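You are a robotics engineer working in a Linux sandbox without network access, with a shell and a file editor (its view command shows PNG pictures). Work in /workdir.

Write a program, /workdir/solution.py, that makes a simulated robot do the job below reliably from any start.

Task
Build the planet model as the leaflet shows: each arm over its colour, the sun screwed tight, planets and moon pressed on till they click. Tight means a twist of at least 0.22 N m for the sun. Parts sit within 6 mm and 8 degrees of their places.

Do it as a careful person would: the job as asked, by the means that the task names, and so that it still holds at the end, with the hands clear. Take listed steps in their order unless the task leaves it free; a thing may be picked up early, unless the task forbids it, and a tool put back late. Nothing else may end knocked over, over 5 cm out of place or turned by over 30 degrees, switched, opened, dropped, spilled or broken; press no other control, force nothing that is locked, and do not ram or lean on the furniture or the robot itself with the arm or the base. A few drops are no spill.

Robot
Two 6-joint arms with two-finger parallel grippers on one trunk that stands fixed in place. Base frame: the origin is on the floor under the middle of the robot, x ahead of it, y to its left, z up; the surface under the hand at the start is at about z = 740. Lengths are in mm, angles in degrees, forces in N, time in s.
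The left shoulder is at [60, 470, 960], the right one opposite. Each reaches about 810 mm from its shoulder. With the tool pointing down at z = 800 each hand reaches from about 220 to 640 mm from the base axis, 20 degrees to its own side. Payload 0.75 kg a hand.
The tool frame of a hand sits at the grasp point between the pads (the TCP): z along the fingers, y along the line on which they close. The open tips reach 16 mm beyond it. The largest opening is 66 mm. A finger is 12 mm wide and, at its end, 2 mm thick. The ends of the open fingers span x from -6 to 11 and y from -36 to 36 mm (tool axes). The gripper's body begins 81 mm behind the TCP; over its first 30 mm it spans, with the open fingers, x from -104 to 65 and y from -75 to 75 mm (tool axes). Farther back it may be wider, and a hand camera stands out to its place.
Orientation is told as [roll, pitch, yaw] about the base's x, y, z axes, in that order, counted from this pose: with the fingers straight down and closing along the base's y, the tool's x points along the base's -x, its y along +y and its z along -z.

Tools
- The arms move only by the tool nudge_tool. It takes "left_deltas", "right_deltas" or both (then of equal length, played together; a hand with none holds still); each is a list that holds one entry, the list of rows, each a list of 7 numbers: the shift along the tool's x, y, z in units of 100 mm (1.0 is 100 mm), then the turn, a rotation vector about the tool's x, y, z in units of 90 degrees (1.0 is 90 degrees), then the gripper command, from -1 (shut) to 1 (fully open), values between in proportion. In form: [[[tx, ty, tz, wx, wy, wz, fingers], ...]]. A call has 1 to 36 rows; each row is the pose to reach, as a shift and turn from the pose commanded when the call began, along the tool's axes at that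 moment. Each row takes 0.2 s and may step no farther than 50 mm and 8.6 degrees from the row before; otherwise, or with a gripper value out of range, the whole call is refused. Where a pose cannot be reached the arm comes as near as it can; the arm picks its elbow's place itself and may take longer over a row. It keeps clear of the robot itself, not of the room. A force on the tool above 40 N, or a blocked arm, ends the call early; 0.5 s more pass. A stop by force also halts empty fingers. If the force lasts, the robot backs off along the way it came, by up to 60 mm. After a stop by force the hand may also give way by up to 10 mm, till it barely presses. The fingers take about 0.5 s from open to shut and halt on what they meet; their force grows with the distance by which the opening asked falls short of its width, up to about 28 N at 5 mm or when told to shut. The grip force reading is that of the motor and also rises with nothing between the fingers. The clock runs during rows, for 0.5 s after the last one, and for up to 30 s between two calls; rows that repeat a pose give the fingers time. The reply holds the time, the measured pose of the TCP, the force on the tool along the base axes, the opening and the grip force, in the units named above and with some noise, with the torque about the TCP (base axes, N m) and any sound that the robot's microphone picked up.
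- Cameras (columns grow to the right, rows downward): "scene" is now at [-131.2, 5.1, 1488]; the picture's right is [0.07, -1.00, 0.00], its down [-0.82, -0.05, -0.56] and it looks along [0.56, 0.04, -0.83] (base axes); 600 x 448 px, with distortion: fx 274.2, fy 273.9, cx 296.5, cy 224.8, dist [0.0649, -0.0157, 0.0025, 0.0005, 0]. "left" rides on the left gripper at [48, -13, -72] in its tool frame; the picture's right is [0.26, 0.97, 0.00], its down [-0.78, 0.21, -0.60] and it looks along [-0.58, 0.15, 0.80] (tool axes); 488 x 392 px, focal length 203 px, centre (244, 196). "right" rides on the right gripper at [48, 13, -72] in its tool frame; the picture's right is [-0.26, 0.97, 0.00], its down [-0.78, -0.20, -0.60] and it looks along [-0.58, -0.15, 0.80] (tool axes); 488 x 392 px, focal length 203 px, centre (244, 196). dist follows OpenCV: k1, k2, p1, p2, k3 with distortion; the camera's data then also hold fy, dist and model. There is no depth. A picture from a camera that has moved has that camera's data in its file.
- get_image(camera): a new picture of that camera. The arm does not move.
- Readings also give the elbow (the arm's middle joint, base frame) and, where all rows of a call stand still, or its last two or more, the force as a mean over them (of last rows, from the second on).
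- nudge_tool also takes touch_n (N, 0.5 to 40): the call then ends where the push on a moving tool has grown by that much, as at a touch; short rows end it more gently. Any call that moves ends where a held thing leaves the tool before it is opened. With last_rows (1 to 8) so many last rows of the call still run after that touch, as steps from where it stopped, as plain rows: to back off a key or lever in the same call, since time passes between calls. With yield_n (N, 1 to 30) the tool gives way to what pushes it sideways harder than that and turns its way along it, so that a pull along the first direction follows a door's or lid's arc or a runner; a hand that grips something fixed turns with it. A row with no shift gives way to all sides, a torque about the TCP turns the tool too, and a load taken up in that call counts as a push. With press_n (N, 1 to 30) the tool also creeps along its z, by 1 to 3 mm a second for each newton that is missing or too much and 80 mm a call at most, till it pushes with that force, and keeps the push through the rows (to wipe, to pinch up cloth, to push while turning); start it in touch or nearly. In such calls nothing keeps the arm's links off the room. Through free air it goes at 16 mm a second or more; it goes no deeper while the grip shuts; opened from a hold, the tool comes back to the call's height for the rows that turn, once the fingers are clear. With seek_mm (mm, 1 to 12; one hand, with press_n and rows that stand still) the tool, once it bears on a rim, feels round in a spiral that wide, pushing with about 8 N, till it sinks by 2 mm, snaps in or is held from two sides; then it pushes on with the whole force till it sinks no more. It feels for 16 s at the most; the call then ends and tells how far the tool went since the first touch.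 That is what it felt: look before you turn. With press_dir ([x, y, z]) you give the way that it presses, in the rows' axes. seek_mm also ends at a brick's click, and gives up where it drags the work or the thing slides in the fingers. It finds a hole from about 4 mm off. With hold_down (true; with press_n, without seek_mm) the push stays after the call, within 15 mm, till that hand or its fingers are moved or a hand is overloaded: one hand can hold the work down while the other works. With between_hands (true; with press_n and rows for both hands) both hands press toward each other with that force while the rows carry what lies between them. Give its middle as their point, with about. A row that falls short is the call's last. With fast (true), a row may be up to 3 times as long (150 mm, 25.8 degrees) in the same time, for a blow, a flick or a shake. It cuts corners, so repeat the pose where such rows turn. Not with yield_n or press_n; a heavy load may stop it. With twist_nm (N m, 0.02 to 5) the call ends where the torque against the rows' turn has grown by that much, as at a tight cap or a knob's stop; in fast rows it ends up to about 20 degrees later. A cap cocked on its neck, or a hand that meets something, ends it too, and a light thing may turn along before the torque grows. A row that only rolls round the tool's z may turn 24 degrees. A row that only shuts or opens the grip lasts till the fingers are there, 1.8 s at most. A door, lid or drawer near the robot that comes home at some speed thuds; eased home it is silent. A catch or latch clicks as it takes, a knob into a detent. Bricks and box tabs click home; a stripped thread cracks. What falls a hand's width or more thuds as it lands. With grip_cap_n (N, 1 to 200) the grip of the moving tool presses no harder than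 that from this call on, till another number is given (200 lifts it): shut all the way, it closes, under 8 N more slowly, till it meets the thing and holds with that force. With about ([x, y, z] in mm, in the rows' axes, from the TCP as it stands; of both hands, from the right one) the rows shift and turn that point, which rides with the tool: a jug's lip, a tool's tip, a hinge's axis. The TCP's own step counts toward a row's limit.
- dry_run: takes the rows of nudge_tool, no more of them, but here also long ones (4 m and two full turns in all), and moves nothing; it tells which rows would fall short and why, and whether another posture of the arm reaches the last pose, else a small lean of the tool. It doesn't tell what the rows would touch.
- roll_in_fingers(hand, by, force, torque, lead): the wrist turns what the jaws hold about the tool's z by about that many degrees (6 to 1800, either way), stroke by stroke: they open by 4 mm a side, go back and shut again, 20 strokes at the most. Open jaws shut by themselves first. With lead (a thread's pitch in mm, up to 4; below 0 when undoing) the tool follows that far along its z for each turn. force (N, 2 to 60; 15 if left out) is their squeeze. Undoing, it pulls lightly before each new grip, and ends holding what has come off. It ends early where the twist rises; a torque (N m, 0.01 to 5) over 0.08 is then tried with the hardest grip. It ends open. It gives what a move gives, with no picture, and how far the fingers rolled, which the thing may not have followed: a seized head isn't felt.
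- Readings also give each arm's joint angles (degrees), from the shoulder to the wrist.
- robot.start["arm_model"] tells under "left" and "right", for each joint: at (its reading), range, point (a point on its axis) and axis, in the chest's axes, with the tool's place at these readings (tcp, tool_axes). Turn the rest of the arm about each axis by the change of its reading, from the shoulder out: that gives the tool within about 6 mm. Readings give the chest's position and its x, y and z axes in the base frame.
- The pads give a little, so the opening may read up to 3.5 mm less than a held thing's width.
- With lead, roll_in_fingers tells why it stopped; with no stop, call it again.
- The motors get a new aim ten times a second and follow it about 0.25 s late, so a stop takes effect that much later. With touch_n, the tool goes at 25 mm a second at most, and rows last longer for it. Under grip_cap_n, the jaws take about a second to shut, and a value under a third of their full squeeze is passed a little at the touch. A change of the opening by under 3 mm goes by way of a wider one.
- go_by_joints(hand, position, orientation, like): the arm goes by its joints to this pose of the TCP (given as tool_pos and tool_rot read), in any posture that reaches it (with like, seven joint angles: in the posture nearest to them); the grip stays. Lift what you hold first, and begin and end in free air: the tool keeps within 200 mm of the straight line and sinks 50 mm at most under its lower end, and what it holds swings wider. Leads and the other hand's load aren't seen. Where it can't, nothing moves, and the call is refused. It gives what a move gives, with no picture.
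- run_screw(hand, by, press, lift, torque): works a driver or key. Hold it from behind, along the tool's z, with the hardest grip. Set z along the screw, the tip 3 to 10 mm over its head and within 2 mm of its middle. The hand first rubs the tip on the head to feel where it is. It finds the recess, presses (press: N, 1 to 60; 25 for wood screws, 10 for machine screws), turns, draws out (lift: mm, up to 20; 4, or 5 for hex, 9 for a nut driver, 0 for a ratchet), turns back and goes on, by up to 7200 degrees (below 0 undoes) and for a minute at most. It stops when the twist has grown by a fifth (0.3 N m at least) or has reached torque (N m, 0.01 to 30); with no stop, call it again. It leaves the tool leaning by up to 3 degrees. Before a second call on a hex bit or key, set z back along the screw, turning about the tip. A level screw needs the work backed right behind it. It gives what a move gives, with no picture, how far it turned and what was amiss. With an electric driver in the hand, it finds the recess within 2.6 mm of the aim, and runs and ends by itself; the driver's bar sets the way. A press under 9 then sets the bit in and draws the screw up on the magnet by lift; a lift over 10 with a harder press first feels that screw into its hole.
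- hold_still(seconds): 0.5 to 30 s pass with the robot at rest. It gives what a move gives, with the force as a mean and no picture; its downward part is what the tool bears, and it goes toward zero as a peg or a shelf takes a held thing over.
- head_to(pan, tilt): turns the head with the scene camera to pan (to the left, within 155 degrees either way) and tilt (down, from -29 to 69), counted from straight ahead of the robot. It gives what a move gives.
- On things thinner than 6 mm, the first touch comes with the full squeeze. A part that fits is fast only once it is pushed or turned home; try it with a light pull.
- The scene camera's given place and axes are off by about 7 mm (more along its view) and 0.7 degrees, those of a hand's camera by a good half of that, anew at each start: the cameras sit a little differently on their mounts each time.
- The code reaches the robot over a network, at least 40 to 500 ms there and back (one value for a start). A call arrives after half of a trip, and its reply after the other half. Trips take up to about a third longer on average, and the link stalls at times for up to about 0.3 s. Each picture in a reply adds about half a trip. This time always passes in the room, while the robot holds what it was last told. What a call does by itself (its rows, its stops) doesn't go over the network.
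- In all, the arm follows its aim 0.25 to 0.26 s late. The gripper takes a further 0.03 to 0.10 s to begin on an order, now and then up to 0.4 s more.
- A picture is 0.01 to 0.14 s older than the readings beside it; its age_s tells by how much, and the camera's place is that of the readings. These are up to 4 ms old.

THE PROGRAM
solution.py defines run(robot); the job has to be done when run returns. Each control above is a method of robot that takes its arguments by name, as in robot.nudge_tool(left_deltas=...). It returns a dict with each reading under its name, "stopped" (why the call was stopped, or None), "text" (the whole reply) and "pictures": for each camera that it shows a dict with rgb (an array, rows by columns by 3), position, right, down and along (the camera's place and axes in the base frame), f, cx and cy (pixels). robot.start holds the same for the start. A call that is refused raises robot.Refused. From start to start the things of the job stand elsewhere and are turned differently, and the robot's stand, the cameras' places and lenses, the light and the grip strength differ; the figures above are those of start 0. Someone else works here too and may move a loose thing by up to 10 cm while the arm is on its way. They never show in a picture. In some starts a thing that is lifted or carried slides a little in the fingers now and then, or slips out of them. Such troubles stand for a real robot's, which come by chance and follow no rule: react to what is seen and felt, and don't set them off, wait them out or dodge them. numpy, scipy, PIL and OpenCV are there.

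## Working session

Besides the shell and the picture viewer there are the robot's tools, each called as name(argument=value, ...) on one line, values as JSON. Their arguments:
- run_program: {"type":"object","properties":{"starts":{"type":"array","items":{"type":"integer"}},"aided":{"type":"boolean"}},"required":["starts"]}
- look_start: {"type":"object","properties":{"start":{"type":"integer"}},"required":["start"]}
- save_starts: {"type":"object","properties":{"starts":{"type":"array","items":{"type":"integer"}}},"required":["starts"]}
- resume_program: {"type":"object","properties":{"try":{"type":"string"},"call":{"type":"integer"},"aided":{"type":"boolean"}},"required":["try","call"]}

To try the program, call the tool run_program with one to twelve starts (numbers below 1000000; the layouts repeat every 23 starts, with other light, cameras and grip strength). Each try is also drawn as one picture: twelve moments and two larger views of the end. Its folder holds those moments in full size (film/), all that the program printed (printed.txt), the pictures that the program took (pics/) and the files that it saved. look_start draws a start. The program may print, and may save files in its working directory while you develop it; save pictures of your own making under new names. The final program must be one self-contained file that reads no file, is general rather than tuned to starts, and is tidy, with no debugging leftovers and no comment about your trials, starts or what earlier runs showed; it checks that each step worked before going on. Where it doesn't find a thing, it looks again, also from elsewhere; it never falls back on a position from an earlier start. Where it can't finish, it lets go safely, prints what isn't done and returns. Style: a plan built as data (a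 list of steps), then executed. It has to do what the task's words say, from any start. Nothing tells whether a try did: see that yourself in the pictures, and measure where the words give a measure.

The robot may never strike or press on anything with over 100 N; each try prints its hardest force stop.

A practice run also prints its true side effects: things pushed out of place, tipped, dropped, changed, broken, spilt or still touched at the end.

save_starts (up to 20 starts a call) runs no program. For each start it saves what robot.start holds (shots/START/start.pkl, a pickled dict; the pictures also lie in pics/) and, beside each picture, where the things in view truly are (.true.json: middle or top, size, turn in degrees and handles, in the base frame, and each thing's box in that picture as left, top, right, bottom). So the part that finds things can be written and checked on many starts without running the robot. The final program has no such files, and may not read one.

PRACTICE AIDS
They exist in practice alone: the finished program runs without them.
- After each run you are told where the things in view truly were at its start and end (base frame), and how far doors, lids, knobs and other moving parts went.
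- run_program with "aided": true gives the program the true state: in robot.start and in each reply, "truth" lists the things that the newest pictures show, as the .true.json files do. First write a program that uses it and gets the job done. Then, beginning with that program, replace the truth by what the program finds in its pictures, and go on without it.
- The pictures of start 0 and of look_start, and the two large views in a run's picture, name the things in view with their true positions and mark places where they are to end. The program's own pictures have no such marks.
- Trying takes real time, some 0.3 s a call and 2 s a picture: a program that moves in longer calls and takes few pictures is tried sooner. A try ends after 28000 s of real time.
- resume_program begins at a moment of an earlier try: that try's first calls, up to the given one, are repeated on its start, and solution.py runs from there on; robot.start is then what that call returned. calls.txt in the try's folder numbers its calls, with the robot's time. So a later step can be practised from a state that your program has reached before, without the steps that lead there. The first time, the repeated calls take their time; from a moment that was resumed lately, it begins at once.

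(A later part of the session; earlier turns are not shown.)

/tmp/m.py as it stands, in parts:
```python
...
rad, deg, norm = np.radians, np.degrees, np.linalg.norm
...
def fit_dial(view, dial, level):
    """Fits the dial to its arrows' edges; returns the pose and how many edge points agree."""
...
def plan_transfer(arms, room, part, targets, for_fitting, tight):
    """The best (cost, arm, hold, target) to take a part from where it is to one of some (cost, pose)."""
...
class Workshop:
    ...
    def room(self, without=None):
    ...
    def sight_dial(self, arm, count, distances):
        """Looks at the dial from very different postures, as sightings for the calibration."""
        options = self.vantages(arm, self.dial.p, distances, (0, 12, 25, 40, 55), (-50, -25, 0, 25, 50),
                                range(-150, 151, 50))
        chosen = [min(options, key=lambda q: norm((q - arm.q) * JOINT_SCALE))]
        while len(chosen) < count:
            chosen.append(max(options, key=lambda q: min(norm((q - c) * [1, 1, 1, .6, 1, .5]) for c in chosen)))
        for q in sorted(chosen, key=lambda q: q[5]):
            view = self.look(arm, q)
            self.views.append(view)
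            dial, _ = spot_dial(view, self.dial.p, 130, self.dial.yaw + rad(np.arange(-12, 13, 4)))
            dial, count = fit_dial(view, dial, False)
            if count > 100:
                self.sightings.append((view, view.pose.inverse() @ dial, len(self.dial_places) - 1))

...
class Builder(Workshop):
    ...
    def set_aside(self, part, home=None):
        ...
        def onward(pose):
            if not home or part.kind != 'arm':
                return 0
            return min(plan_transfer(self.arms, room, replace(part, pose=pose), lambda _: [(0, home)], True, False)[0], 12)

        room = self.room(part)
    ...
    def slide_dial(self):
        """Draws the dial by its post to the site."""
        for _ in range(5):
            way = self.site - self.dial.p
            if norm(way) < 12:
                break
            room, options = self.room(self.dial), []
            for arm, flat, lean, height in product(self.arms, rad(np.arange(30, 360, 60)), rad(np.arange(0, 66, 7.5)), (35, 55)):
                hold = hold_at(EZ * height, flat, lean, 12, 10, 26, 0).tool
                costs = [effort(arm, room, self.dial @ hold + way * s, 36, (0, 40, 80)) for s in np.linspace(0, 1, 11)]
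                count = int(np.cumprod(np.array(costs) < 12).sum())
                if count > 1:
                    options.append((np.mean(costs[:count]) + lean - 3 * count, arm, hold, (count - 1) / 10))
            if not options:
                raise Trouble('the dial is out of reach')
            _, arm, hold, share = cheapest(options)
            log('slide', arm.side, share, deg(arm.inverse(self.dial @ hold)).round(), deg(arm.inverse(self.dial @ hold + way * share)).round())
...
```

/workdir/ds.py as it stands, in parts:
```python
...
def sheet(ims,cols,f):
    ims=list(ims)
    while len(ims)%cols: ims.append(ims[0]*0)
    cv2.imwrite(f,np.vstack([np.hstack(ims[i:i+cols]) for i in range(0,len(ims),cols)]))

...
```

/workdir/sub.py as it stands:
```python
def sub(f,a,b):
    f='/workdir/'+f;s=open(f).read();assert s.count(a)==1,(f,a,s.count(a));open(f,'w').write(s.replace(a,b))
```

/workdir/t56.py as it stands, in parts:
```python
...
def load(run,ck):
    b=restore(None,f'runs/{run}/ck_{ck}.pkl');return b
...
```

```bash
cd /workdir; for s in 209 210 211 212 213 214 215 217; do echo "== $s"; grep "dial again\|TROUBLE\|drag \|blocked\|missed\|real\|EXC" runs/037_start$s/log.txt | cut -c1-170; grep "twist" runs/037_start$s/log.txt | tail -2 | tr '\n' ' '; echo "pecks $(grep -c peck runs/037_start$s/log.txt) snaps $(grep peck runs/037_start$s/log.txt | grep -c True) presses $(grep -c '   press' runs/037_start$s/log.txt)"; done
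```

```text
== 209
 215 dial again [-0.  0.  0.] 0.0
2050 missed yellow planet 
2053 missed yellow planet 
2057 missed yellow planet 
2060 missed yellow planet 
2062 missed yellow planet 
2065 missed yellow planet 
2420 real 2420 {'nudge_tool': 2096, 'head_to': 4, 'get_image': 205} calls 880
1737      twist -82 0.3 1740      twist -77 0.38 pecks 18 snaps 7 presses 0
== 210
 190 dial again [-74.4   0.1   0. ] 0.44
 190 TROUBLE the dial has moved while it was looked at call 78 
 396 dial again [0. 0. 0.] 0.02
 816   blocked [ 0.1 -1.1  7.3] [-5.4  4.1  8. ]
2006 drag orange planet left -7.32 [-39.  69.  44.   0.   9.  -0.]
2040 missed orange planet 
2041 missed orange planet 
2043 missed orange planet 
2047 missed orange planet 
2049 missed orange planet 
2051 missed orange planet 
2072 TROUBLE the orange planet has slid too far in the fingers call 830 
2104 missed orange planet 
2109 missed orange planet 
2111 missed orange planet 
2113 missed orange planet 
2115 missed orange planet 
2117 missed orange planet 
2338 real 2338 {'nudge_tool': 2034, 'head_to': 6, 'get_image': 216} calls 980
1628      twist -79 0.32 1630      twist -74 0.36 pecks 17 snaps 7 presses 0
== 211
 232 dial again [ 0. -0.  0.] -0.01
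2335 real 2335 {'nudge_tool': 2019, 'head_to': 4, 'get_image': 202} calls 768
1700      twist -87 0.3 1703      twist -82 0.4 pecks 18 snaps 7 presses 0
== 212
 208 dial again [-0.  0.  0.] -0.01
2332 real 2332 {'nudge_tool': 2042, 'head_to': 3, 'get_image': 170} calls 900
1763      twist -87 0.32 1765      twist -82 0.36 pecks 16 snaps 7 presses 0
== 213
 213 dial again [0. 0. 0.] 0.01
1562 missed green planet 
1576 missed green planet 
1579 missed green planet 
1585 missed green planet 
1588 missed green planet 
1590 missed green planet 
1593 missed green planet 
2109 real 2109 {'nudge_tool': 1803, 'head_to': 3, 'get_image': 191} calls 791
1540      twist -84 0.1 1544      twist -66 0.34 pecks 15 snaps 7 presses 0
== 214
 207 dial again [ 0.1 -0.   0. ] -0.04
1003 missed sun 
1005 missed sun 
1010 missed sun 
1012 missed sun 
1014 missed sun 
2100 real 2100 {'nudge_tool': 1856, 'head_to': 3, 'get_image': 170} calls 798
1578      twist -74 0.32 1581      twist -69 0.48 pecks 15 snaps 7 presses 0
== 215
 220 dial again [0. 0. 0.] 0.0
2361 real 2361 {'nudge_tool': 2050, 'head_to': 4, 'get_image': 201} calls 795
1752      twist -87 0.3 1755      twist -82 0.4 pecks 15 snaps 7 presses 0
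== 217
 212 dial again [ 0. -0.  0.] -0.0
2170 real 2170 {'nudge_tool': 1916, 'head_to': 4, 'get_image': 175} calls 797
1584      twist -73 0.26 1588      twist -68 0.34 pecks 16 snaps 7 presses 0
```

View /workdir/runs/037_start210/film.png

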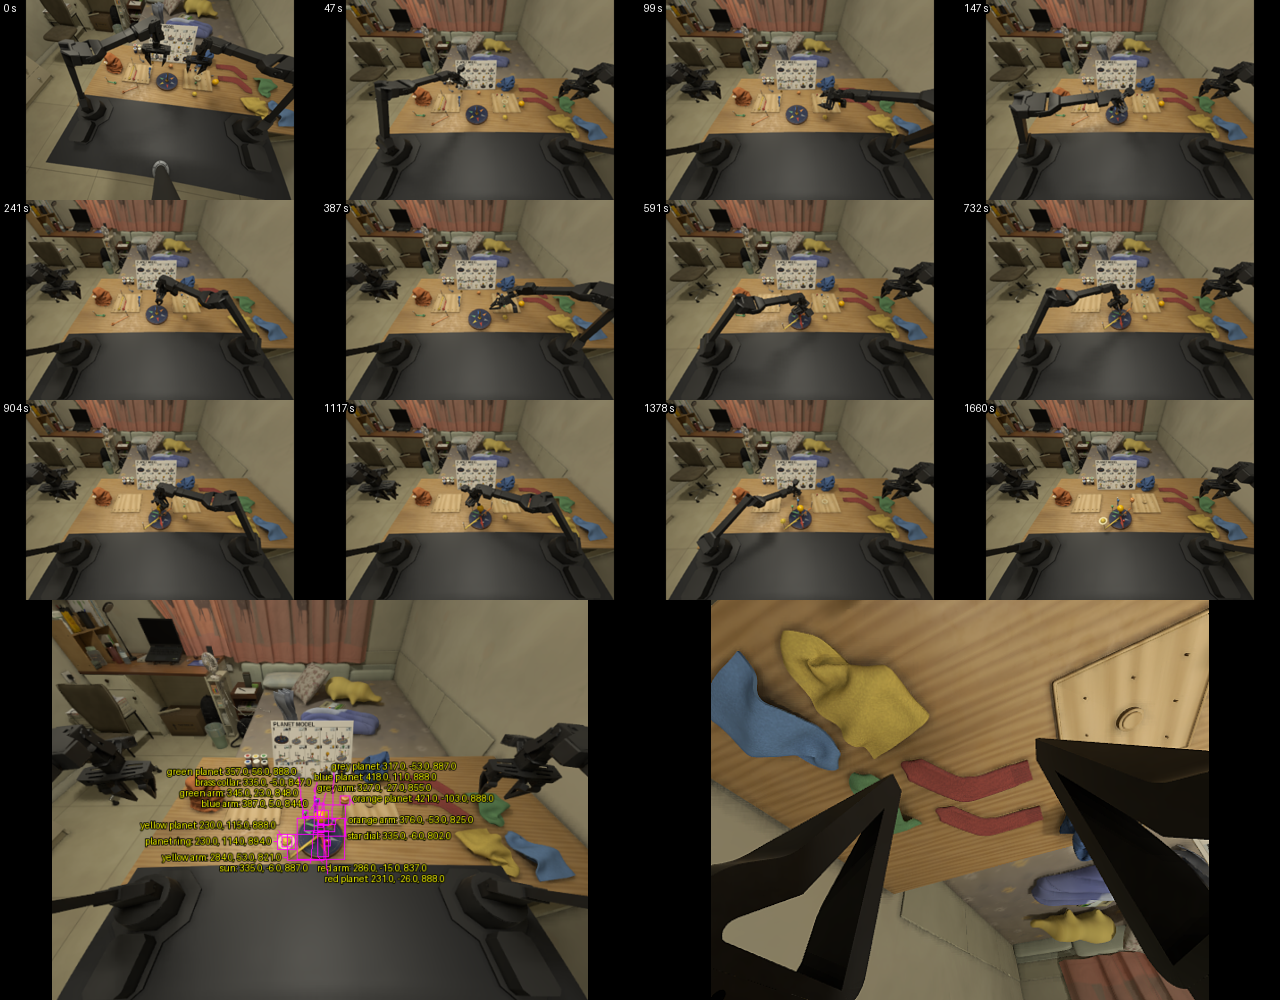

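```bash
cd /workdir; ls v | grep -i "leaf\|sheet\|card" | head; ls *.md notes* 2>/dev/null; f() { grep -v "   dip\|twist\|lower\|stroke" runs/037_start$1/log.txt | awk -v a=$2 -v b=$3 '$1>=a && $1<=b' | cut -c1-190; }; f 210 790 860; echo; f 210 1995 2200; echo; f 209 2030 2100;  echo; f 213 1550 1630; echo; f 214 985 1040
```

```text
 791   seat [ 0.5  0.2 -0.3] [ 0.7 -0.8 10. ] 20.9
 798   after [ 0.1 -0.1  0.5] [0.  0.  0.1] 0.63 
 798 CHECKPOINT step 5 call 317
 798 plan blue arm left 6.2 [ -42.   58.   64.   53.   60. -107.] [-44.  52.  65. -46.  75. 113.] lean 45
 811   seen [-1.3  0.4  2. ] [-175.2    0. ] 0.82 
 816   blocked [ 0.1 -1.1  7.3] [-5.4  4.1  8. ]
 818 plan blue arm left 5.2 [-27.  51.  67.   1.  47.  -3.] [-57.  60.  38.  -9.  95. 144.] lean 15
 822   seen [-11.   -3.   -0.2] [-174.2    0. ] 0.82 
 822 plan blue arm left 7.5 [-30.  58.  52.   8.  67. -69.] [-58.  47.  63.  -8.  70.  85.] lean 8
 829   seen [ 0.1  0.2 -0. ] [-174.6    0. ] 0.89 
 835   grip 20.8 [ 4.2  0.7 23.5] [ 4.2  0.5 23.1] [-1.1  1.5  5.4]
 841   held [0.2 0.1 0.1] [-0.2  0.7 -0.1] 0.86 
 851   held [ 0.2 -0.   0.1] [-0.1  0.1 -0. ] 0.84 
 851   dial 81 [0. 0. 0.] 0.1

2000    peck [0. 0.] [ 1.1 -0.2 -7.5] [ 2.3 10.5  1.4] True 
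2005   after [-0.5  0.1 -0.1] [0. 0. 0.] 0.79 
2005 CHECKPOINT step 15 call 789
2006 drag orange planet left -7.32 [-39.  69.  44.   0.   9.  -0.]
2019   seen [ 0.6 -0.7  0.4] 0.56 
2033   touch [ 2.3 -1.3  0.8] [-3.7  4.1  1.6]
2035   dragged [-23.9  20.2  -0. ] [ 2.4 -6.1 -0.5] 
2040 missed orange planet 
2041 missed orange planet 
2043 missed orange planet 
2047 missed orange planet 
2049 missed orange planet 
2051 missed orange planet 
2052 found orange planet [616.   30.5 759.4] [-11.9  53.9] 0.8 
2052 plan orange planet left 11.4 [-46.  65.  56.  75.  26. -91.] [-45.  54.  52. -62.  54.  21.] lean 58
2059   seen [0.6 0.1 0.4] [-11.7  53.6] 0.71 
2068   grip 38.2 [ 3.8  0.6 12. ] [ 3.8  0.4 12. ] [-3.1  4.7  2.6]
2072   held [ 2.5  0.1 -3.7] [  1.8 -12.5   1.2] 0.78 
2072 TROUBLE the orange planet has slid too far in the fingers call 830 
2077   held [ 0.   0.  -0.1] [-0.  0. -0.] 0.81 
2087   held [ 0.1  0.  -0.1] [ 0.   0.2 -0.1] 0.76 
2096   down [-0.5 -0.5 -0.9] [-0.1 -0.6 -0.4] [-7.1  5.   4.6]
2100 plan orange planet left 2.6 [-32.  46.  83. -33.  74. 135.] [-53.  50.  50. -20.  48.  35.] lean 38
2104 missed orange planet 
2104   seen [0. 0. 0.] [-105.7    0. ] 0.0 
2109 missed orange planet 
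2111 missed orange planet 
2113 missed orange planet 
2115 missed orange planet 
2117 missed orange planet 
2120 found orange planet [271.5 171.4 758.9] [99.4 93.7] 0.71 
2122 plan orange planet left 4.4 [-42.  46.  89. -24.  81. -19.] [-27.  64.  53. -43.  95. 130.] lean 52
2130   seen [-0.  -0.2  0.7] [98.5 93.5] 0.79 
2138   grip 38.4 [3.4 0.3 9.8] [3.7 0.7 9.7] [-1.6  1.4  2.5]
2143   held [ 0.2 -0.1  0.2] [ 0.6  0.8 -0.8] 0.65 
2155   held [0.  0.1 0.1] [-1.6 -1.6  2.1] 0.76 
2167   down [-0.  -0.8 -0.2] [-0.2 -0.7 -0.5] [-5.1  4.4  6.5]
2170 plan orange planet left 2.4 [-30.  50.  75. -39.  70. 123.] [-53.  50.  50. -20.  48.  35.] lean 38
2176   seen [ 0.   0.7 -0.5] [-133.6    0. ] 0.63 
2181   grip 38.1 [3.4 0.3 8.7] [3.1 0.3 8.5] [-1.1  2.3  4.1]
2185   held [ 0.1 -0.  -0. ] [ 0.   0.3 -0. ] 0.8 
2192   held [0.1 0.  0.1] [-1.  -2.6  0.7] 0.79 
2192   dial 0 [ -50. -118.    0.] 20.0
2194   held [-0. -0. -0.] [ 0.   1.4 -0. ] 0.71 
2194   dial 0 [-62. -94.   0.] 20.0
2194   pin [ 1.2 -0.8  0.2] 0.64 

2036    peck [0. 0.] [ 1.4 -0.3 -8.5] [ 1.2  1.7 11.9] True 
2046   after [ 0.2  0.2 -0.1] [0. 0. 0.] 0.54 
2046 CHECKPOINT step 14 call 686
2046 plan yellow planet right 1.0 [ 47.  23. 121. -12.  33.  72.] [46. 44. 54.  0. 75. -0.] lean 8
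2050 missed yellow planet 
2050   seen [0. 0. 0.] [0. 0.] 0.0 
2053 missed yellow planet 
2057 missed yellow planet 
2060 missed yellow planet 
2062 missed yellow planet 
2065 missed yellow planet 
2067 found yellow planet [ 358.8 -147.9  756.6] [-35.3 121.2] 0.89 
2070 plan yellow planet right 21.4 [ 46.  46.  78.   2.  73. -18.] [  25.   49.   89.   39.   80. -137.] lean 105
2081   seen [0.2 0.2 0.2] [-35.3 121.3] 0.88 
2090   grip 38.0 [ 3.3  0.6 10.1] [2.7 0.8 8.7] [-1.4 -1.3  2. ]
2095   held [ 0.9 -0.1  0.5] [0.9 0.9 0.1] 0.8 

1553   after [ 0.9 -1.8  0.4] [0. 0. 0.] 0.8 
1553 CHECKPOINT step 10 call 512
1554 plan green planet right 1.5 [ 29.  36.  96.   6.  42. -35.] [58. 27. 83.  1. 63. -2.] lean 8
1562 missed green planet 
1562   seen [ 0.1  0.3 -0.2] [0. 0.] 0.4 
1569   grip 0.0 [2.8 0.2 8.5] [ 2.3 -0.1  7.5] [1.6 1.  1.6]
1574 plan green planet right 1.5 [ 29.  36.  96.   6.  42. -35.] [58. 27. 83.  1. 63. -2.] lean 8
1576 missed green planet 
1576   seen [0. 0. 0.] [0. 0.] 0.0 
1579 missed green planet 
1585 missed green planet 
1588 missed green planet 
1590 missed green planet 
1593 missed green planet 
1594 found green planet [ 472.5 -296.3  762.8] [0. 0.] 0.9 
1594 plan green planet right 1.2 [ 21.  33. 102.   5.  38. -28.] [58. 27. 83.  1. 63. -2.] lean 8
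1602   seen [0.3 0.6 0.4] [0. 0.] 0.84 
1606   grip 18.4 [ 2.5 -0.4  7.5] [ 2.2 -0.6  7.2] [2.1 0.9 2.1]
1611   held [-0.2 -0.2 -0.1] [ 0.   0.5 -0. ] 0.64 
1616   held [0.  0.1 0.1] [-0.  -0.5  0. ] 0.67 
1616   dial 74 [ 0.1 -1.8  0. ] 0.17
1619   held [-0.1  0.1  0. ] [ 0.1  0.2 -0. ] 0.67 
1619   dial 78 [ 0.3 -0.   0. ] -0.04
1619   pin [-0.3 -0.4  0.2] 0.41 

 987   seat [ 0.4  0.3 -1.2] [-1.6  3.8  3.1] 19.5
 996   after [-0.1 -0.  -1.6] [0. 0. 0.] 0.73 
 996 CHECKPOINT step 9 call 371
 996 plan sun right 0.7 [ 14.  18. 126.  -1.  36.  -1.] [60. 37. 65. -0. 78.  0.] lean 0
1003 missed sun 
1003   seen [0. 0. 0.] [0. 0.] 0.0 
1005 missed sun 
1010 missed sun 
1012 missed sun 
1014 missed sun 
1017 found sun [ 285.4 -361.9  768. ] [20.3 63.8] 0.81 
1019 plan sun right 5.2 [ 45.  16. 141. -44.  38.  93.] [26. 60. 57. 31. 97. 41.] lean 45
1027   seen [-0.6  0.3 -1.1] [19.6 63.7] 0.84 
1038   grip 50.5 [2.9 1.2 7.4] [3.4 0.6 7.1] [-0.7 -0.5  1.3]
```

```bash
cd /workdir; ls runs | head -20; ls -t v | tail -40 | tr '\n' ' '; ls runs/001*/pics | head -30
```

```text
002_start1
004_start0
005_start3
006_start3
007_start3
008_start3
009_start3
010_start3
011_start3
012_start10
012_start18
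012_start3
014_start24
014_start29
014_start34
014_start42
015_start0
015_start24
015_start25
015_start30
sim_49_7.txt sim_49_6.txt sim_49_5.txt sim_49_4.txt sim_64_3.txt sim_49_3.txt sim_64_2.txt sim_49_2.txt sim_64_1.txt sim_49_1.txt sim_64_0.txt sim_49_0.txt sim_64_5.txt sim_64_4.txt sim_51_5.txt sim_51_4.txt sim_56_5.txt sim_51_3.txt sim_51_2.txt sim_56_4.txt sim_51_1.txt sim_51_0.txt sim_56_3.txt sim_56_2.txt sim_56_1.txt sim_56_0.txt sim_5_0.txt recal_029_start64.pkl recal_029_start56.pkl recal_029_start51.pkl recal_029_start49.pkl sight.pkl b.png paints.txt colours.pkl lay3.png lay2.png lay1.png lay0.png c.png ls: cannot access 'runs/001*/pics': No such file or directory
```

```bash
cd /workdir; cat > t65.py <<'EOF'
# rectified mosaic of the leaflet from the survey's hand pictures
from rp import *
best=[]
for run in ('037_start211','037_start213','036_start203','037_start217','037_start209','036_start206','037_start214'):
    L=load(run)
    for i,(n,kw,r) in enumerate(L[:90]):
        if n=='get_image' and kw['camera']!='scene':
            im=r['pictures'][kw['camera']]['rgb'].astype(int);w=((im.min(2)>.72*im.max(2))&(im.min(2)>110)).astype('u1')
            k,lab,st,_=cv2.connectedComponentsWithStats(w);best.append((st[1:,4].max() if k>1 else 0,run,i,r['pictures'][kw['camera']]['rgb']))
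best.sort(key=lambda b:-b[0]);print([b[:3] for b in best[:8]])
sheet([cv2.resize(b[3][...,::-1],None,fx=1.6,fy=1.6,interpolation=cv2.INTER_CUBIC) for b in best[:4]],2,'v/a.png')
EOF
python3 t65.py; ls runs/002_start1 runs/002_start1/pics runs/004_start0/pics | head -60; ls *.png v/*.png | tr '\n' ' '
```

```text
[(np.int32(33580), '037_start209', 25), (np.int32(31177), '037_start214', 61), (np.int32(31081), '037_start211', 24), (np.int32(30593), '036_start206', 62), (np.int32(29062), '037_start217', 61), (np.int32(28696), '037_start213', 26), (np.int32(26187), '037_start214', 49), (np.int32(26017), '036_start206', 15)]
runs/002_start1:
pics

runs/002_start1/pics:
000_scene.png
v/a.png v/b.png v/c.png v/lay0.png v/lay1.png v/lay2.png v/lay3.png ls: cannot access 'runs/004_start0/pics': No such file or directory
ls: cannot access '*.png': No such file or directory
```

View /workdir/v/a.png

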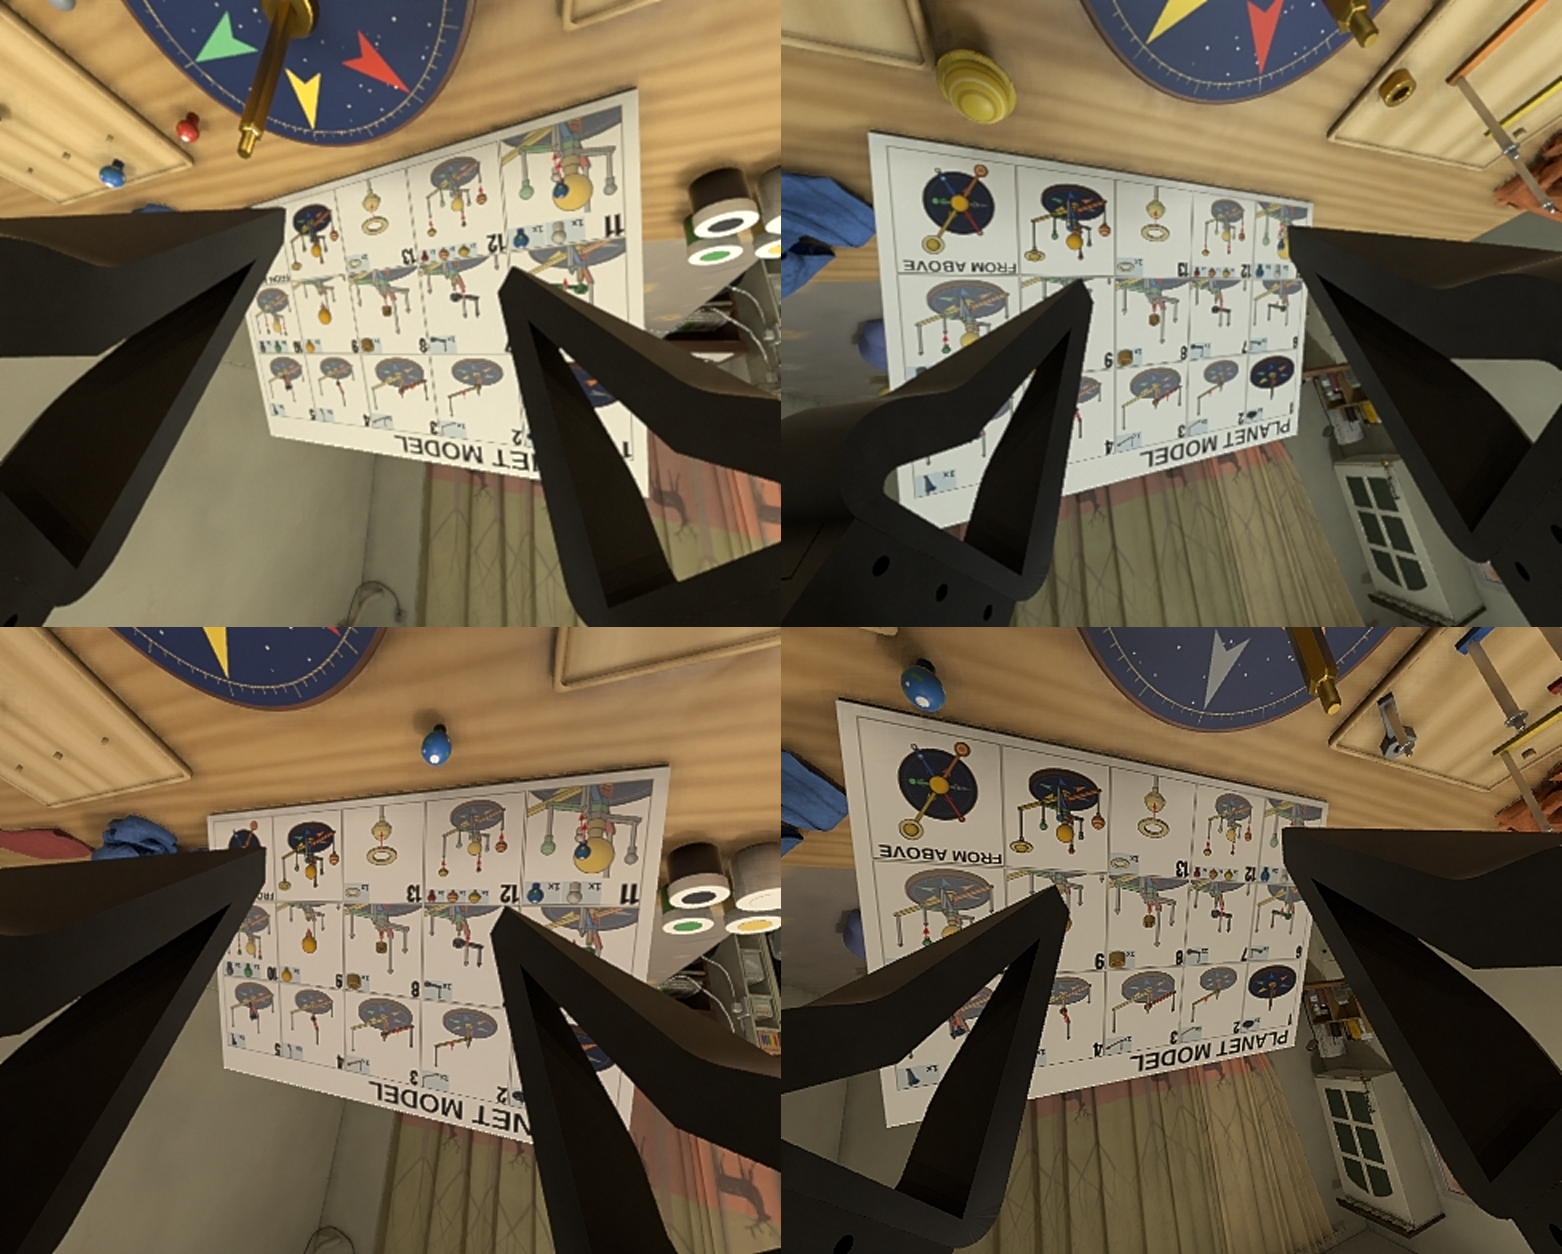

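```bash
cd /workdir; cat > /tmp/p.py <<'EOF'
from sub import sub
sub('src/80_build.py',"""            return min(plan_transfer(self.arms, room, replace(part, pose=pose), lambda _: [(0, home)], True, False)[0], 12)
""","""            laid = replace(part, pose=pose)
            return min(plan_transfer(self.arms, room, laid, lambda _: [(0, home)], True, False)[0], 12)
""")
sub('src/80_build.py',"""            room, options = self.room(self.dial), []
            for arm, flat, lean, height in product(self.arms, rad(np.arange(30, 360, 60)), rad(np.arange(0, 66, 7.5)), (35, 55)):
""","""            room, options, flats = self.room(self.dial), [], rad(np.arange(30, 360, 60))
            for arm, flat, lean, height in product(self.arms, flats, rad(np.arange(0, 66, 7.5)), (35, 55)):
""")
sub('src/70_shop.py',"""            dial, count = fit_dial(view, dial, False)
            if count > 100:
""","""            dial, agreeing = fit_dial(view, dial, False)
            if agreeing > 100:
""")
EOF
python3 /tmp/p.py; ./build.sh; python3 dev/lint.py /tmp/m.py | grep -v "unused local"; cp -r src /tmp/src_038
```

```text
unused globals ['_', 'heard', 'restore', 'run', 'truth_now']
unused methods []
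```

run_program(starts=[207,216,218,219,220,221,222,225])

```text
start 207: the program ran to its end; ended at 1459 s after 802 calls; force stops 0; side effects: none; picture: runs/038_start207/film.png
truly, at the start (base frame, mm): star dial middle [527.0, 41.0, 802.0], turned -85.0 degrees; yellow arm middle [527.0, 367.0, 799.0], turned 1.0 degrees; orange arm middle [501.0, 266.0, 791.0], turned 97.0 degrees; red arm middle [615.0, 251.0, 791.0], turned 90.0 degrees; blue arm middle [320.0, 214.0, 780.0], turned -50.0 degrees; green arm middle [480.0, 407.0, 778.0], turned 1.0 degrees; grey arm middle [381.0, 97.0, 768.0], turned 92.0 degrees; planet ring middle [520.0, -250.0, 757.0], turned -90.0 degrees; brass collar middle [370.0, 452.0, 747.0], turned 51.0 degrees; yellow planet middle [381.0, -198.0, 761.0], turned -169.0 degrees; orange planet middle [379.0, -324.0, 764.0], turned -66.0 degrees; red planet middle [567.0, -171.0, 758.0], turned 145.0 degrees; blue planet middle [374.0, -119.0, 754.0], turned -28.0 degrees; green planet middle [593.0, -346.0, 760.0], turned 19.0 degrees; grey planet middle [333.0, -90.0, 751.0], turned -16.0 degrees; sun middle [628.0, -411.0, 773.0], turned 4.0 degrees
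truly, at the end (base frame, mm): star dial middle [323.0, 8.0, 802.0], turned -85.0 degrees; yellow arm middle [393.0, -25.0, 821.0], turned -25.0 degrees; orange arm middle [266.0, 34.0, 825.0], turned 155.0 degrees; red arm middle [365.0, 37.0, 837.0], turned 35.0 degrees; blue arm middle [279.0, -22.0, 844.0], turned -146.0 degrees; green arm middle [326.0, -23.0, 848.0], turned -86.0 degrees; grey arm middle [322.0, 30.0, 855.0], turned 94.0 degrees; planet ring middle [468.0, -59.0, 894.0], turned -75.0 degrees; brass collar middle [324.0, 8.0, 847.0], turned 7.0 degrees; yellow planet middle [468.0, -59.0, 888.0], turned -136.0 degrees; orange planet middle [205.0, 62.0, 888.0], turned 63.0 degrees; red planet middle [410.0, 69.0, 888.0], turned -151.0 degrees; blue planet middle [254.0, -40.0, 888.0], turned 35.0 degrees; white moon middle [232.0, -55.0, 888.0], turned -130.0 degrees; green planet middle [328.0, -58.0, 888.0], turned 8.0 degrees; grey planet middle [320.0, 58.0, 887.0], turned -164.0 degrees
The planet model is built.

start 216: the program ran to its end; ended at 1482 s after 864 calls; force stops 0; side effects: none; picture: runs/038_start216/film.png
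truly, at the start (base frame, mm): star dial middle [535.0, 11.0, 802.0], turned -77.0 degrees; yellow arm middle [513.0, 370.0, 799.0], turned 0.0 degrees; orange arm middle [498.0, 250.0, 791.0], turned 0.0 degrees; red arm middle [352.0, 289.0, 785.0], turned 135.0 degrees; blue arm middle [696.0, 365.0, 780.0], turned 74.0 degrees; green arm middle [385.0, 524.0, 772.0], turned 94.0 degrees; grey arm middle [575.0, 199.0, 774.0], turned -5.0 degrees; planet ring middle [520.0, -250.0, 757.0], turned -90.0 degrees; brass collar middle [529.0, 416.0, 753.0], turned -134.0 degrees; yellow planet middle [351.0, -149.0, 761.0], turned -169.0 degrees; orange planet middle [372.0, -53.0, 764.0], turned -133.0 degrees; red planet middle [614.0, -172.0, 758.0], turned -27.0 degrees; blue planet middle [362.0, 93.0, 754.0], turned 127.0 degrees; white moon middle [486.0, -342.0, 756.0], turned 87.0 degrees; green planet middle [456.0, -171.0, 760.0], turned -171.0 degrees; grey planet middle [434.0, -213.0, 757.0], turned -24.0 degrees
truly, at the end (base frame, mm): star dial middle [330.0, -5.0, 802.0], turned -76.0 degrees; yellow arm middle [404.0, -26.0, 821.0], turned -16.0 degrees; orange arm middle [269.0, 13.0, 825.0], turned 164.0 degrees; red arm middle [366.0, 30.0, 837.0], turned 44.0 degrees; blue arm middle [291.0, -41.0, 844.0], turned -137.0 degrees; green arm middle [336.0, -34.0, 848.0], turned -77.0 degrees; grey arm middle [325.0, 17.0, 855.0], turned 103.0 degrees; planet ring middle [483.0, -49.0, 894.0], turned -106.0 degrees; brass collar middle [330.0, -4.0, 847.0], turned -120.0 degrees; yellow planet middle [483.0, -48.0, 888.0], turned -171.0 degrees; orange planet middle [204.0, 31.0, 888.0], turned 164.0 degrees; red planet middle [406.0,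 69.0, 888.0], turned 16.0 degrees; blue planet middle [268.0, -62.0, 888.0], turned 34.0 degrees; white moon middle [248.0, -81.0, 888.0], turned 130.0 degrees; green planet middle [344.0, -69.0, 888.0], turned -159.0 degrees; grey planet middle [319.0, 44.0, 887.0], turned -11.0 degrees
The planet model is built.

start 218: the program ran to its end; ended at 1112 s after 607 calls; force stops 0; side effects: none; picture: runs/038_start218/film.png
truly, at the start (base frame, mm): star dial middle [543.0, 40.0, 802.0], turned -84.0 degrees; yellow arm middle [513.0, 370.0, 799.0], turned 0.0 degrees; orange arm middle [349.0, -20.0, 785.0], turned -92.0 degrees; red arm middle [486.0, 330.0, 791.0], turned 0.0 degrees; blue arm middle [353.0, 229.0, 780.0], turned 112.0 degrees; green arm middle [359.0, 377.0, 772.0], turned 143.0 degrees; grey arm middle [515.0, 219.0, 774.0], turned 135.0 degrees; planet ring middle [520.0, -250.0, 757.0], turned -90.0 degrees; brass collar middle [685.0, 335.0, 747.0], turned -178.0 degrees; yellow planet middle [589.0, -405.0, 755.0], turned 46.0 degrees; orange planet middle [406.0, -430.0, 764.0], turned 164.0 degrees; red planet middle [465.0, -96.0, 752.0], turned 15.0 degrees; blue planet middle [438.0, -291.0, 760.0], turned -53.0 degrees; white moon middle [676.0, -104.0, 750.0], turned 27.0 degrees; green planet middle [293.0, -195.0, 754.0], turned -131.0 degrees; grey planet middle [520.0, -163.0, 757.0], turned 88.0 degrees
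truly, at the end (base frame, mm): star dial middle [332.0, 5.0, 802.0], turned -83.0 degrees; yellow arm middle [403.0, -25.0, 821.0], turned -23.0 degrees; orange arm middle [274.0, 29.0, 825.0], turned 157.0 degrees; red arm middle [372.0, 36.0, 837.0], turned 37.0 degrees; blue arm middle [289.0, -26.0, 844.0], turned -145.0 degrees; green arm middle [335.0, -25.0, 848.0], turned -84.0 degrees; grey arm middle [330.0, 27.0, 855.0], turned 96.0 degrees; planet ring middle [520.0, -250.0, 757.0], turned -90.0 degrees; brass collar middle [333.0, 5.0, 847.0], turned 146.0 degrees; yellow planet middle [589.0, -405.0, 755.0], turned 46.0 degrees; orange planet middle [406.0, -430.0, 764.0], turned 164.0 degrees; red planet middle [465.0, -96.0, 752.0], turned 15.0 degrees; blue planet middle [438.0, -291.0, 760.0], turned -53.0 degrees; green planet middle [339.0, -61.0, 888.0], turned -96.0 degrees; grey planet middle [327.0, 55.0, 887.0], turned 79.0 degrees; sun middle [332.0, 5.0, 887.0], turned -167.0 degrees
While trying to press on the white moon: the white moon is out of reach.
While trying to press on the white moon: the white moon is out of reach.
While trying to press on the white moon: the white moon is out of reach.
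While trying to press on the white moon: the white moon is out of reach.
While trying to press on the white moon: the white moon is out of reach.
Not done: press on the white moon; press on the blue planet; press on the yellow planet; press on the orange planet; press on the red planet; lay the ring on the yellow planet; see that the green planet is still on; see that the grey planet is still on; see that the white moon is still on; see that the blue planet is still on; see that the orange planet is still on; see that the red planet is still on; see that the ring is still on.

start 219: the program ran to its end; ended at 1429 s after 837 calls; force stops 0; side effects: none; picture: runs/038_start219/film.png
truly, at the start (base frame, mm): star dial middle [518.0, 23.0, 802.0], turned -173.0 degrees; yellow arm middle [528.0, 369.0, 799.0], turned 2.0 degrees; orange arm middle [300.0, 376.0, 785.0], turned 93.0 degrees; red arm middle [502.0, 328.0, 791.0], turned 2.0 degrees; blue arm middle [321.0, 149.0, 780.0], turned -95.0 degrees; green arm middle [517.0, 260.0, 778.0], turned 100.0 degrees; grey arm middle [600.0, 255.0, 774.0], turned -63.0 degrees; planet ring middle [520.0, -250.0, 757.0], turned -90.0 degrees; brass collar middle [357.0, 244.0, 747.0], turned -80.0 degrees; yellow planet middle [419.0, -386.0, 761.0], turned 137.0 degrees; orange planet middle [612.0, -388.0, 764.0], turned -70.0 degrees; red planet middle [352.0, -9.0, 752.0], turned -113.0 degrees; blue planet middle [627.0, -304.0, 760.0], turned -161.0 degrees; white moon middle [438.0, -160.0, 756.0], turned -45.0 degrees; green planet middle [387.0, -165.0, 754.0], turned -117.0 degrees; grey planet middle [279.0, -338.0, 751.0], turned 142.0 degrees
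truly, at the end (base frame, mm): star dial middle [320.0, 6.0, 802.0], turned -176.0 degrees; yellow arm middle [286.0, -64.0, 821.0], turned -115.0 degrees; orange arm middle [347.0, 63.0, 825.0], turned 65.0 degrees; red arm middle [348.0, -35.0, 837.0], turned -55.0 degrees; blue arm middle [290.0, 50.0, 844.0], turned 123.0 degrees; green arm middle [289.0, 4.0, 848.0], turned -177.0 degrees; planet ring middle [251.0, -139.0, 894.0], turned -61.0 degrees; brass collar middle [319.0, 6.0, 847.0], turned -154.0 degrees; yellow planet middle [251.0, -138.0, 888.0], turned 108.0 degrees; orange planet middle [376.0, 124.0, 888.0], turned 68.0 degrees; red planet middle [380.0, -81.0, 888.0], turned 38.0 degrees; blue planet middle [273.0, 76.0, 888.0], turned -53.0 degrees; white moon middle [258.0, 99.0, 888.0], turned -71.0 degrees; green planet middle [254.0, 3.0, 888.0], turned -69.0 degrees; grey planet middle [370.0, 9.0, 887.0], turned -140.0 degrees; sun middle [320.0, 6.0, 887.0], turned 43.0 degrees
The planet model is built.

start 220: the program ran to its end; ended at 1510 s after 895 calls; force stops 0; side effects: none; picture: runs/038_start220/film.png
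truly, at the start (base frame, mm): star dial middle [529.0, -6.0, 802.0], turned -90.0 degrees; yellow arm middle [513.0, 370.0, 799.0], turned 0.0 degrees; orange arm middle [498.0, 250.0, 791.0], turned 0.0 degrees; red arm middle [486.0, 330.0, 791.0], turned 0.0 degrees; blue arm middle [353.0, 309.0, 780.0], turned -81.0 degrees; green arm middle [466.0, 410.0, 778.0], turned 0.0 degrees; grey arm middle [339.0, 45.0, 768.0], turned 163.0 degrees; planet ring middle [520.0, -250.0, 757.0], turned -90.0 degrees; brass collar middle [622.0, 267.0, 753.0], turned 168.0 degrees; yellow planet middle [560.0, -389.0, 761.0], turned -4.0 degrees; orange planet middle [308.0, -185.0, 764.0], turned -37.0 degrees; red planet middle [476.0, -161.0, 758.0], turned 20.0 degrees; blue planet middle [515.0, -311.0, 760.0], turned -16.0 degrees; white moon middle [337.0, -258.0, 750.0], turned 22.0 degrees; green planet middle [644.0, -448.0, 749.0], turned -35.0 degrees; sun middle [595.0, -275.0, 779.0], turned -17.0 degrees
truly, at the end (base frame, mm): star dial middle [345.0, -13.0, 802.0], turned -90.0 degrees; yellow arm middle [412.0, -52.0, 821.0], turned -30.0 degrees; orange arm middle [290.0, 18.0, 825.0], turned 150.0 degrees; red arm middle [388.0, 12.0, 837.0], turned 30.0 degrees; blue arm middle [298.0, -38.0, 844.0], turned -152.0 degrees; green arm middle [344.0, -44.0, 848.0], turned -92.0 degrees; grey arm middle [345.0, 9.0, 855.0], turned 89.0 degrees; planet ring middle [483.0, -93.0, 894.0], turned -75.0 degrees; brass collar middle [345.0, -13.0, 847.0], turned 120.0 degrees; yellow planet middle [483.0, -93.0, 888.0], turned 55.0 degrees; orange planet middle [232.0, 52.0, 888.0], turned 7.0 degrees; red planet middle [436.0, 40.0, 888.0], turned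 -86.0 degrees; blue planet middle [270.0, -53.0, 888.0], turned -76.0 degrees; white moon middle [246.0, -65.0, 888.0], turned -24.0 degrees; green planet middle [343.0, -79.0, 888.0], turned 134.0 degrees; grey planet middle [346.0, 37.0, 887.0], turned 78.0 degrees
While trying to put on the red arm: the red arm slipped out of the fingers.
While trying to press on the grey planet: the right hand did not get where it was sent.
The planet model is built.

start 221: the program ran to its end; ended at 1652 s after 940 calls; force stops 0; side effects: none; picture: runs/038_start221/film.png
truly, at the start (base frame, mm): star dial middle [568.0, 3.0, 802.0], turned -177.0 degrees; yellow arm middle [513.0, 370.0, 799.0], turned 0.0 degrees; orange arm middle [305.0, 180.0, 785.0], turned -99.0 degrees; red arm middle [486.0, 330.0, 791.0], turned 0.0 degrees; blue arm middle [488.0, 210.0, 786.0], turned 0.0 degrees; green arm middle [707.0, 315.0, 772.0], turned -66.0 degrees; grey arm middle [374.0, 452.0, 768.0], turned 63.0 degrees; planet ring middle [520.0, -250.0, 757.0], turned -90.0 degrees; brass collar middle [593.0, 324.0, 753.0], turned -124.0 degrees; yellow planet middle [408.0, -135.0, 767.0], turned 22.0 degrees; orange planet middle [411.0, 32.0, 764.0], turned -89.0 degrees; red planet middle [389.0, -232.0, 752.0], turned 135.0 degrees; blue planet middle [598.0, -410.0, 754.0], turned 130.0 degrees; green planet middle [414.0, -445.0, 754.0], turned -109.0 degrees; grey planet middle [344.0, -304.0, 751.0], turned -55.0 degrees; sun middle [386.0, -373.0, 773.0], turned 55.0 degrees
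truly, at the end (base frame, mm): star dial middle [328.0, 5.0, 802.0], turned -178.0 degrees; yellow arm middle [292.0, -64.0, 821.0], turned -117.0 degrees; orange arm middle [356.0, 60.0, 825.0], turned 63.0 degrees; red arm middle [355.0, -38.0, 837.0], turned -57.0 degrees; blue arm middle [299.0, 50.0, 844.0], turned 122.0 degrees; green arm middle [297.0, 4.0, 848.0], turned -178.0 degrees; grey arm middle [350.0, 5.0, 855.0], turned 1.0 degrees; planet ring middle [254.0, -138.0, 894.0], turned -91.0 degrees; brass collar middle [328.0, 4.0, 847.0], turned -141.0 degrees; yellow planet middle [254.0, -137.0, 888.0], turned 24.0 degrees; orange planet middle [387.0, 120.0, 888.0], turned 108.0 degrees; red planet middle [385.0, -84.0, 888.0], turned -30.0 degrees; blue planet middle [283.0, 76.0, 888.0], turned -153.0 degrees; white moon middle [269.0, 99.0, 888.0], turned -74.0 degrees; green planet middle [261.0, 3.0, 888.0], turned -62.0 degrees; grey planet middle [378.0, 6.0, 887.0], turned -128.0 degrees
While trying to slide the dial within reach: the dial is not at its site.
While trying to press on the red planet: the red planet does not go on.
The planet model is built.

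start 222: the program ran to its end; ended at 1229 s after 723 calls; force stops 0; side effects: none; picture: runs/038_start222/film.png
truly, at the start (base frame, mm): star dial middle [526.0, -57.0, 802.0], turned 99.0 degrees; yellow arm middle [513.0, 270.0, 799.0], turned 0.0 degrees; orange arm middle [498.0, 150.0, 791.0], turned 0.0 degrees; red arm middle [486.0, 230.0, 791.0], turned 0.0 degrees; blue arm middle [488.0, 110.0, 786.0], turned 0.0 degrees; green arm middle [406.0, 413.0, 772.0], turned 99.0 degrees; grey arm middle [495.0, 318.0, 774.0], turned -11.0 degrees; planet ring middle [520.0, -350.0, 757.0], turned -90.0 degrees; brass collar middle [685.0, 227.0, 747.0], turned 156.0 degrees; yellow planet middle [474.0, -271.0, 767.0], turned -141.0 degrees; orange planet middle [369.0, -165.0, 764.0], turned -5.0 degrees; red planet middle [631.0, -211.0, 752.0], turned 25.0 degrees; blue planet middle [405.0, -298.0, 760.0], turned 112.0 degrees; green planet middle [287.0, -369.0, 754.0], turned 22.0 degrees; grey planet middle [710.0, -329.0, 751.0], turned -63.0 degrees; sun middle [379.0, -435.0, 773.0], turned 166.0 degrees
truly, at the end (base frame, mm): star dial middle [357.0, -8.0, 802.0], turned 99.0 degrees; yellow arm middle [285.0, 19.0, 821.0], turned 159.0 degrees; orange arm middle [416.0, -31.0, 825.0], turned -21.0 degrees; red arm middle [318.0, -40.0, 837.0], turned -141.0 degrees; blue arm middle [399.0, 25.0, 844.0], turned 38.0 degrees; green arm middle [353.0, 22.0, 848.0], turned 98.0 degrees; grey arm middle [360.0, -31.0, 855.0], turned -82.0 degrees; planet ring middle [208.0, 48.0, 894.0], turned -46.0 degrees; brass collar middle [357.0, -8.0, 847.0], turned 71.0 degrees; yellow planet middle [208.0, 49.0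, 888.0], turned -74.0 degrees; orange planet middle [479.0, -55.0, 888.0], turned 3.0 degrees; red planet middle [275.0, -75.0, 888.0], turned 47.0 degrees; blue planet middle [423.0, 44.0, 888.0], turned 74.0 degrees; white moon middle [444.0, 61.0, 888.0], turned -121.0 degrees; green planet middle [348.0, 57.0, 888.0], turned -31.0 degrees; grey planet middle [364.0, -58.0, 887.0], turned 64.0 degrees
The planet model is built.

start 225: the program ran to its end; ended at 1438 s after 843 calls; force stops 0; side effects: none; picture: runs/038_start225/film.png
truly, at the start (base frame, mm): star dial middle [628.0, 72.0, 802.0], turned -83.0 degrees; yellow arm middle [563.0, 420.0, 799.0], turned 0.0 degrees; orange arm middle [548.0, 300.0, 791.0], turned 0.0 degrees; red arm middle [536.0, 380.0, 791.0], turned 0.0 degrees; blue arm middle [416.0, 201.0, 780.0], turned -88.0 degrees; green arm middle [347.0, 392.0, 772.0], turned -93.0 degrees; grey arm middle [508.0, 340.0, 774.0], turned 0.0 degrees; planet ring middle [570.0, -200.0, 757.0], turned -90.0 degrees; brass collar middle [581.0, 341.0, 753.0], turned 16.0 degrees; yellow planet middle [565.0, -352.0, 755.0], turned -162.0 degrees; orange planet middle [396.0, -60.0, 764.0], turned -94.0 degrees; red planet middle [451.0, -48.0, 752.0], turned 93.0 degrees; blue planet middle [371.0, -177.0, 749.0], turned 51.0 degrees; white moon middle [593.0, -127.0, 756.0], turned 128.0 degrees; green planet middle [442.0, -363.0, 754.0], turned -111.0 degrees; sun middle [479.0, -289.0, 779.0], turned 58.0 degrees
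truly, at the end (base frame, mm): star dial middle [342.0, 1.0, 802.0], turned -84.0 degrees; yellow arm middle [413.0, -30.0, 821.0], turned -23.0 degrees; orange arm middle [285.0, 26.0, 825.0], turned 157.0 degrees; red arm middle [383.0, 31.0, 837.0], turned 37.0 degrees; blue arm middle [299.0, -30.0, 844.0], turned -144.0 degrees; green arm middle [345.0, -29.0, 848.0], turned -85.0 degrees; grey arm middle [340.0, 24.0, 855.0], turned 95.0 degrees; planet ring middle [488.0, -63.0, 894.0], turned -76.0 degrees; brass collar middle [342.0, 1.0, 847.0], turned -65.0 degrees; yellow planet middle [489.0, -62.0, 888.0], turned -122.0 degrees; orange planet middle [223.0, 53.0, 888.0], turned -44.0 degrees; red planet middle [427.0, 64.0, 888.0], turned 46.0 degrees; blue planet middle [274.0, -48.0, 888.0], turned 118.0 degrees; white moon middle [252.0, -64.0, 888.0], turned -167.0 degrees; green planet middle [348.0, -65.0, 888.0], turned -16.0 degrees; grey planet middle [338.0, 51.0, 887.0], turned -137.0 degrees
The planet model is built.
```

```bash
cd /workdir; f() { grep -v "   dip\|twist\|lower\|stroke" runs/038_start$1/log.txt | awk -v a=$2 -v b=$3 '$1>=a && $1<=b' | cut -c1-190; }; grep "found\|calibr" runs/038_start218/log.txt | cut -c1-120; grep -v "   dip\|twist\|lower\|stroke" runs/038_start218/log.txt | tail -22 | cut -c1-170; grep -n "TROUBLE" runs/038_start22[01]/log.txt; grep -l "" runs/0*_start{34,57,80,103,126,11}/log.txt 2>/dev/null | xargs grep "white moon" | cut -c1-200 | head -30
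```

```text
 133 calibrated 17 [0.4 0.5 0.5 0.5] [542.8  40.2 760.5] -83.64
 164 found orange arm [351.2  42.9 741.2] [-92.2   0. ] 0.94 
 164 found red arm [436.  330.7 746. ] [-0.  0.] 0.91 
 164 found blue arm [373.5 180.7 740.2] [112.2   0. ] 0.91 
 164 found grey arm [531.8 202.8 745.8] [134.8   0. ] 0.88 
 164 found green arm [384.1 359.9 740.8] [142.3   0. ] 0.86 
 164 found yellow arm [435.1 370.3 747.1] [0.3 0. ] 0.83 
 243 found yellow planet [ 589.  -406.8  758.1] [ 7.3 56.1] 0.89 
 243 found planet ring [ 519.7 -249.9  755.3] [0. 0.] 0.88 
 243 found sun [ 252.2 -266.7  780.9] [0. 0.] 0.87 
 243 found brass collar [687.3 334.9 738.9] [0. 0.] 0.87 
 243 found blue planet [ 437.8 -290.7  763.4] [0. 0.] 0.83 
 243 found green planet [ 292.6 -195.1  757.3] [0. 0.] 0.81 
 243 found grey planet [ 520.3 -162.5  760.9] [0. 0.] 0.8 
 243 found red planet [464.8 -95.8 756.2] [0. 0.] 0.76 
 243 found orange planet [ 405.7 -429.9  767.2] [0. 0.] 0.74 
 243 found white moon [ 675.4 -103.9  753.7] [0. 0.] 0.72 
 414 calibrated 31 [0.5 0.5 0.5 0.5] [332.    8.5 760.6] -83.87
1508 found white moon [658.3 -11.6 754.2] [0. 0.] 0.79 
1458   held [ 0. -0.  0.] [ 0.  -0.1 -0. ] 0.65 
1458   dial 0 [-16.  -86.   -0.1] 15.0
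1458   pin [-0.  -1.1  0.2] 0.45 
1477    peck [0. 0.] [ 0.8  0.1 -8.6] [-0.1  1.7  6.4] True 
1483   after [-0.   0.3 -0.1] [0. 0. 0.] 0.56 
1483 CHECKPOINT step 12 call 588
1483 plan white moon right 5.4 [ 35.  67.  47. -32.  27.  43.] [  32.   58.   65.   31.   91. -143.] lean 45
1487   seen [ 9.8 -3.6 -7.2] [49.  81.9] 0.45 
1487 drag white moon right -11.15 [30. 68. 44.  0. 25. -0.]
1492   seen [-10.    3.3   8. ] 0.32 
1495 missed white moon 
1500 missed white moon 
1502 missed white moon 
1504 missed white moon 
1506 missed white moon 
1508 found white moon [658.3 -11.6 754.2] [0. 0.] 0.79 
1508 TROUBLE the white moon is out of reach call 606 
1508 TROUBLE the white moon is out of reach call 606 
1508 TROUBLE the white moon is out of reach call 606 
1508 TROUBLE the white moon is out of reach call 606 
1508 TROUBLE the white moon is out of reach call 606 
1512 real 1512 {'nudge_tool': 1256, 'head_to': 4, 'get_image': 113} calls 607
runs/038_start220/log.txt:93: 555 TROUBLE the red arm slipped out of the fingers call 218 
runs/038_start220/log.txt:365:1483 TROUBLE the right hand did not get where it was sent call 609 
runs/038_start221/log.txt:54: 475 TROUBLE the dial is not at its site call 175 
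runs/038_start221/log.txt:555:1994 TROUBLE the red planet does not go on call 857 
 172 found white moon [ 675.5 -104.4  754.1] [0. 0.] 0.73 [err [-0.6 -0.2  0.1] tilt 0]
1580 plan white moon right 4.2 [ 35.  66.  47. -32.  26.  43.] [ 84.  32.  86. -42.  83. 123.] lean 45
1707 TROUBLE the white moon is not in its place call 600
1726 missed white moon [err [ 19.9  25.4 145. ] tilt 82]
1726 found white moon [217.7 -83.9 747.3] [-130.9   82. ] 0.74 [err [-3.4 -2.1  0.6] tilt 82]
1727 TROUBLE the white moon is out of reach call 616
1732 TROUBLE the white moon is out of reach call 620
1738 TROUBLE the white moon is out of reach call 624
```

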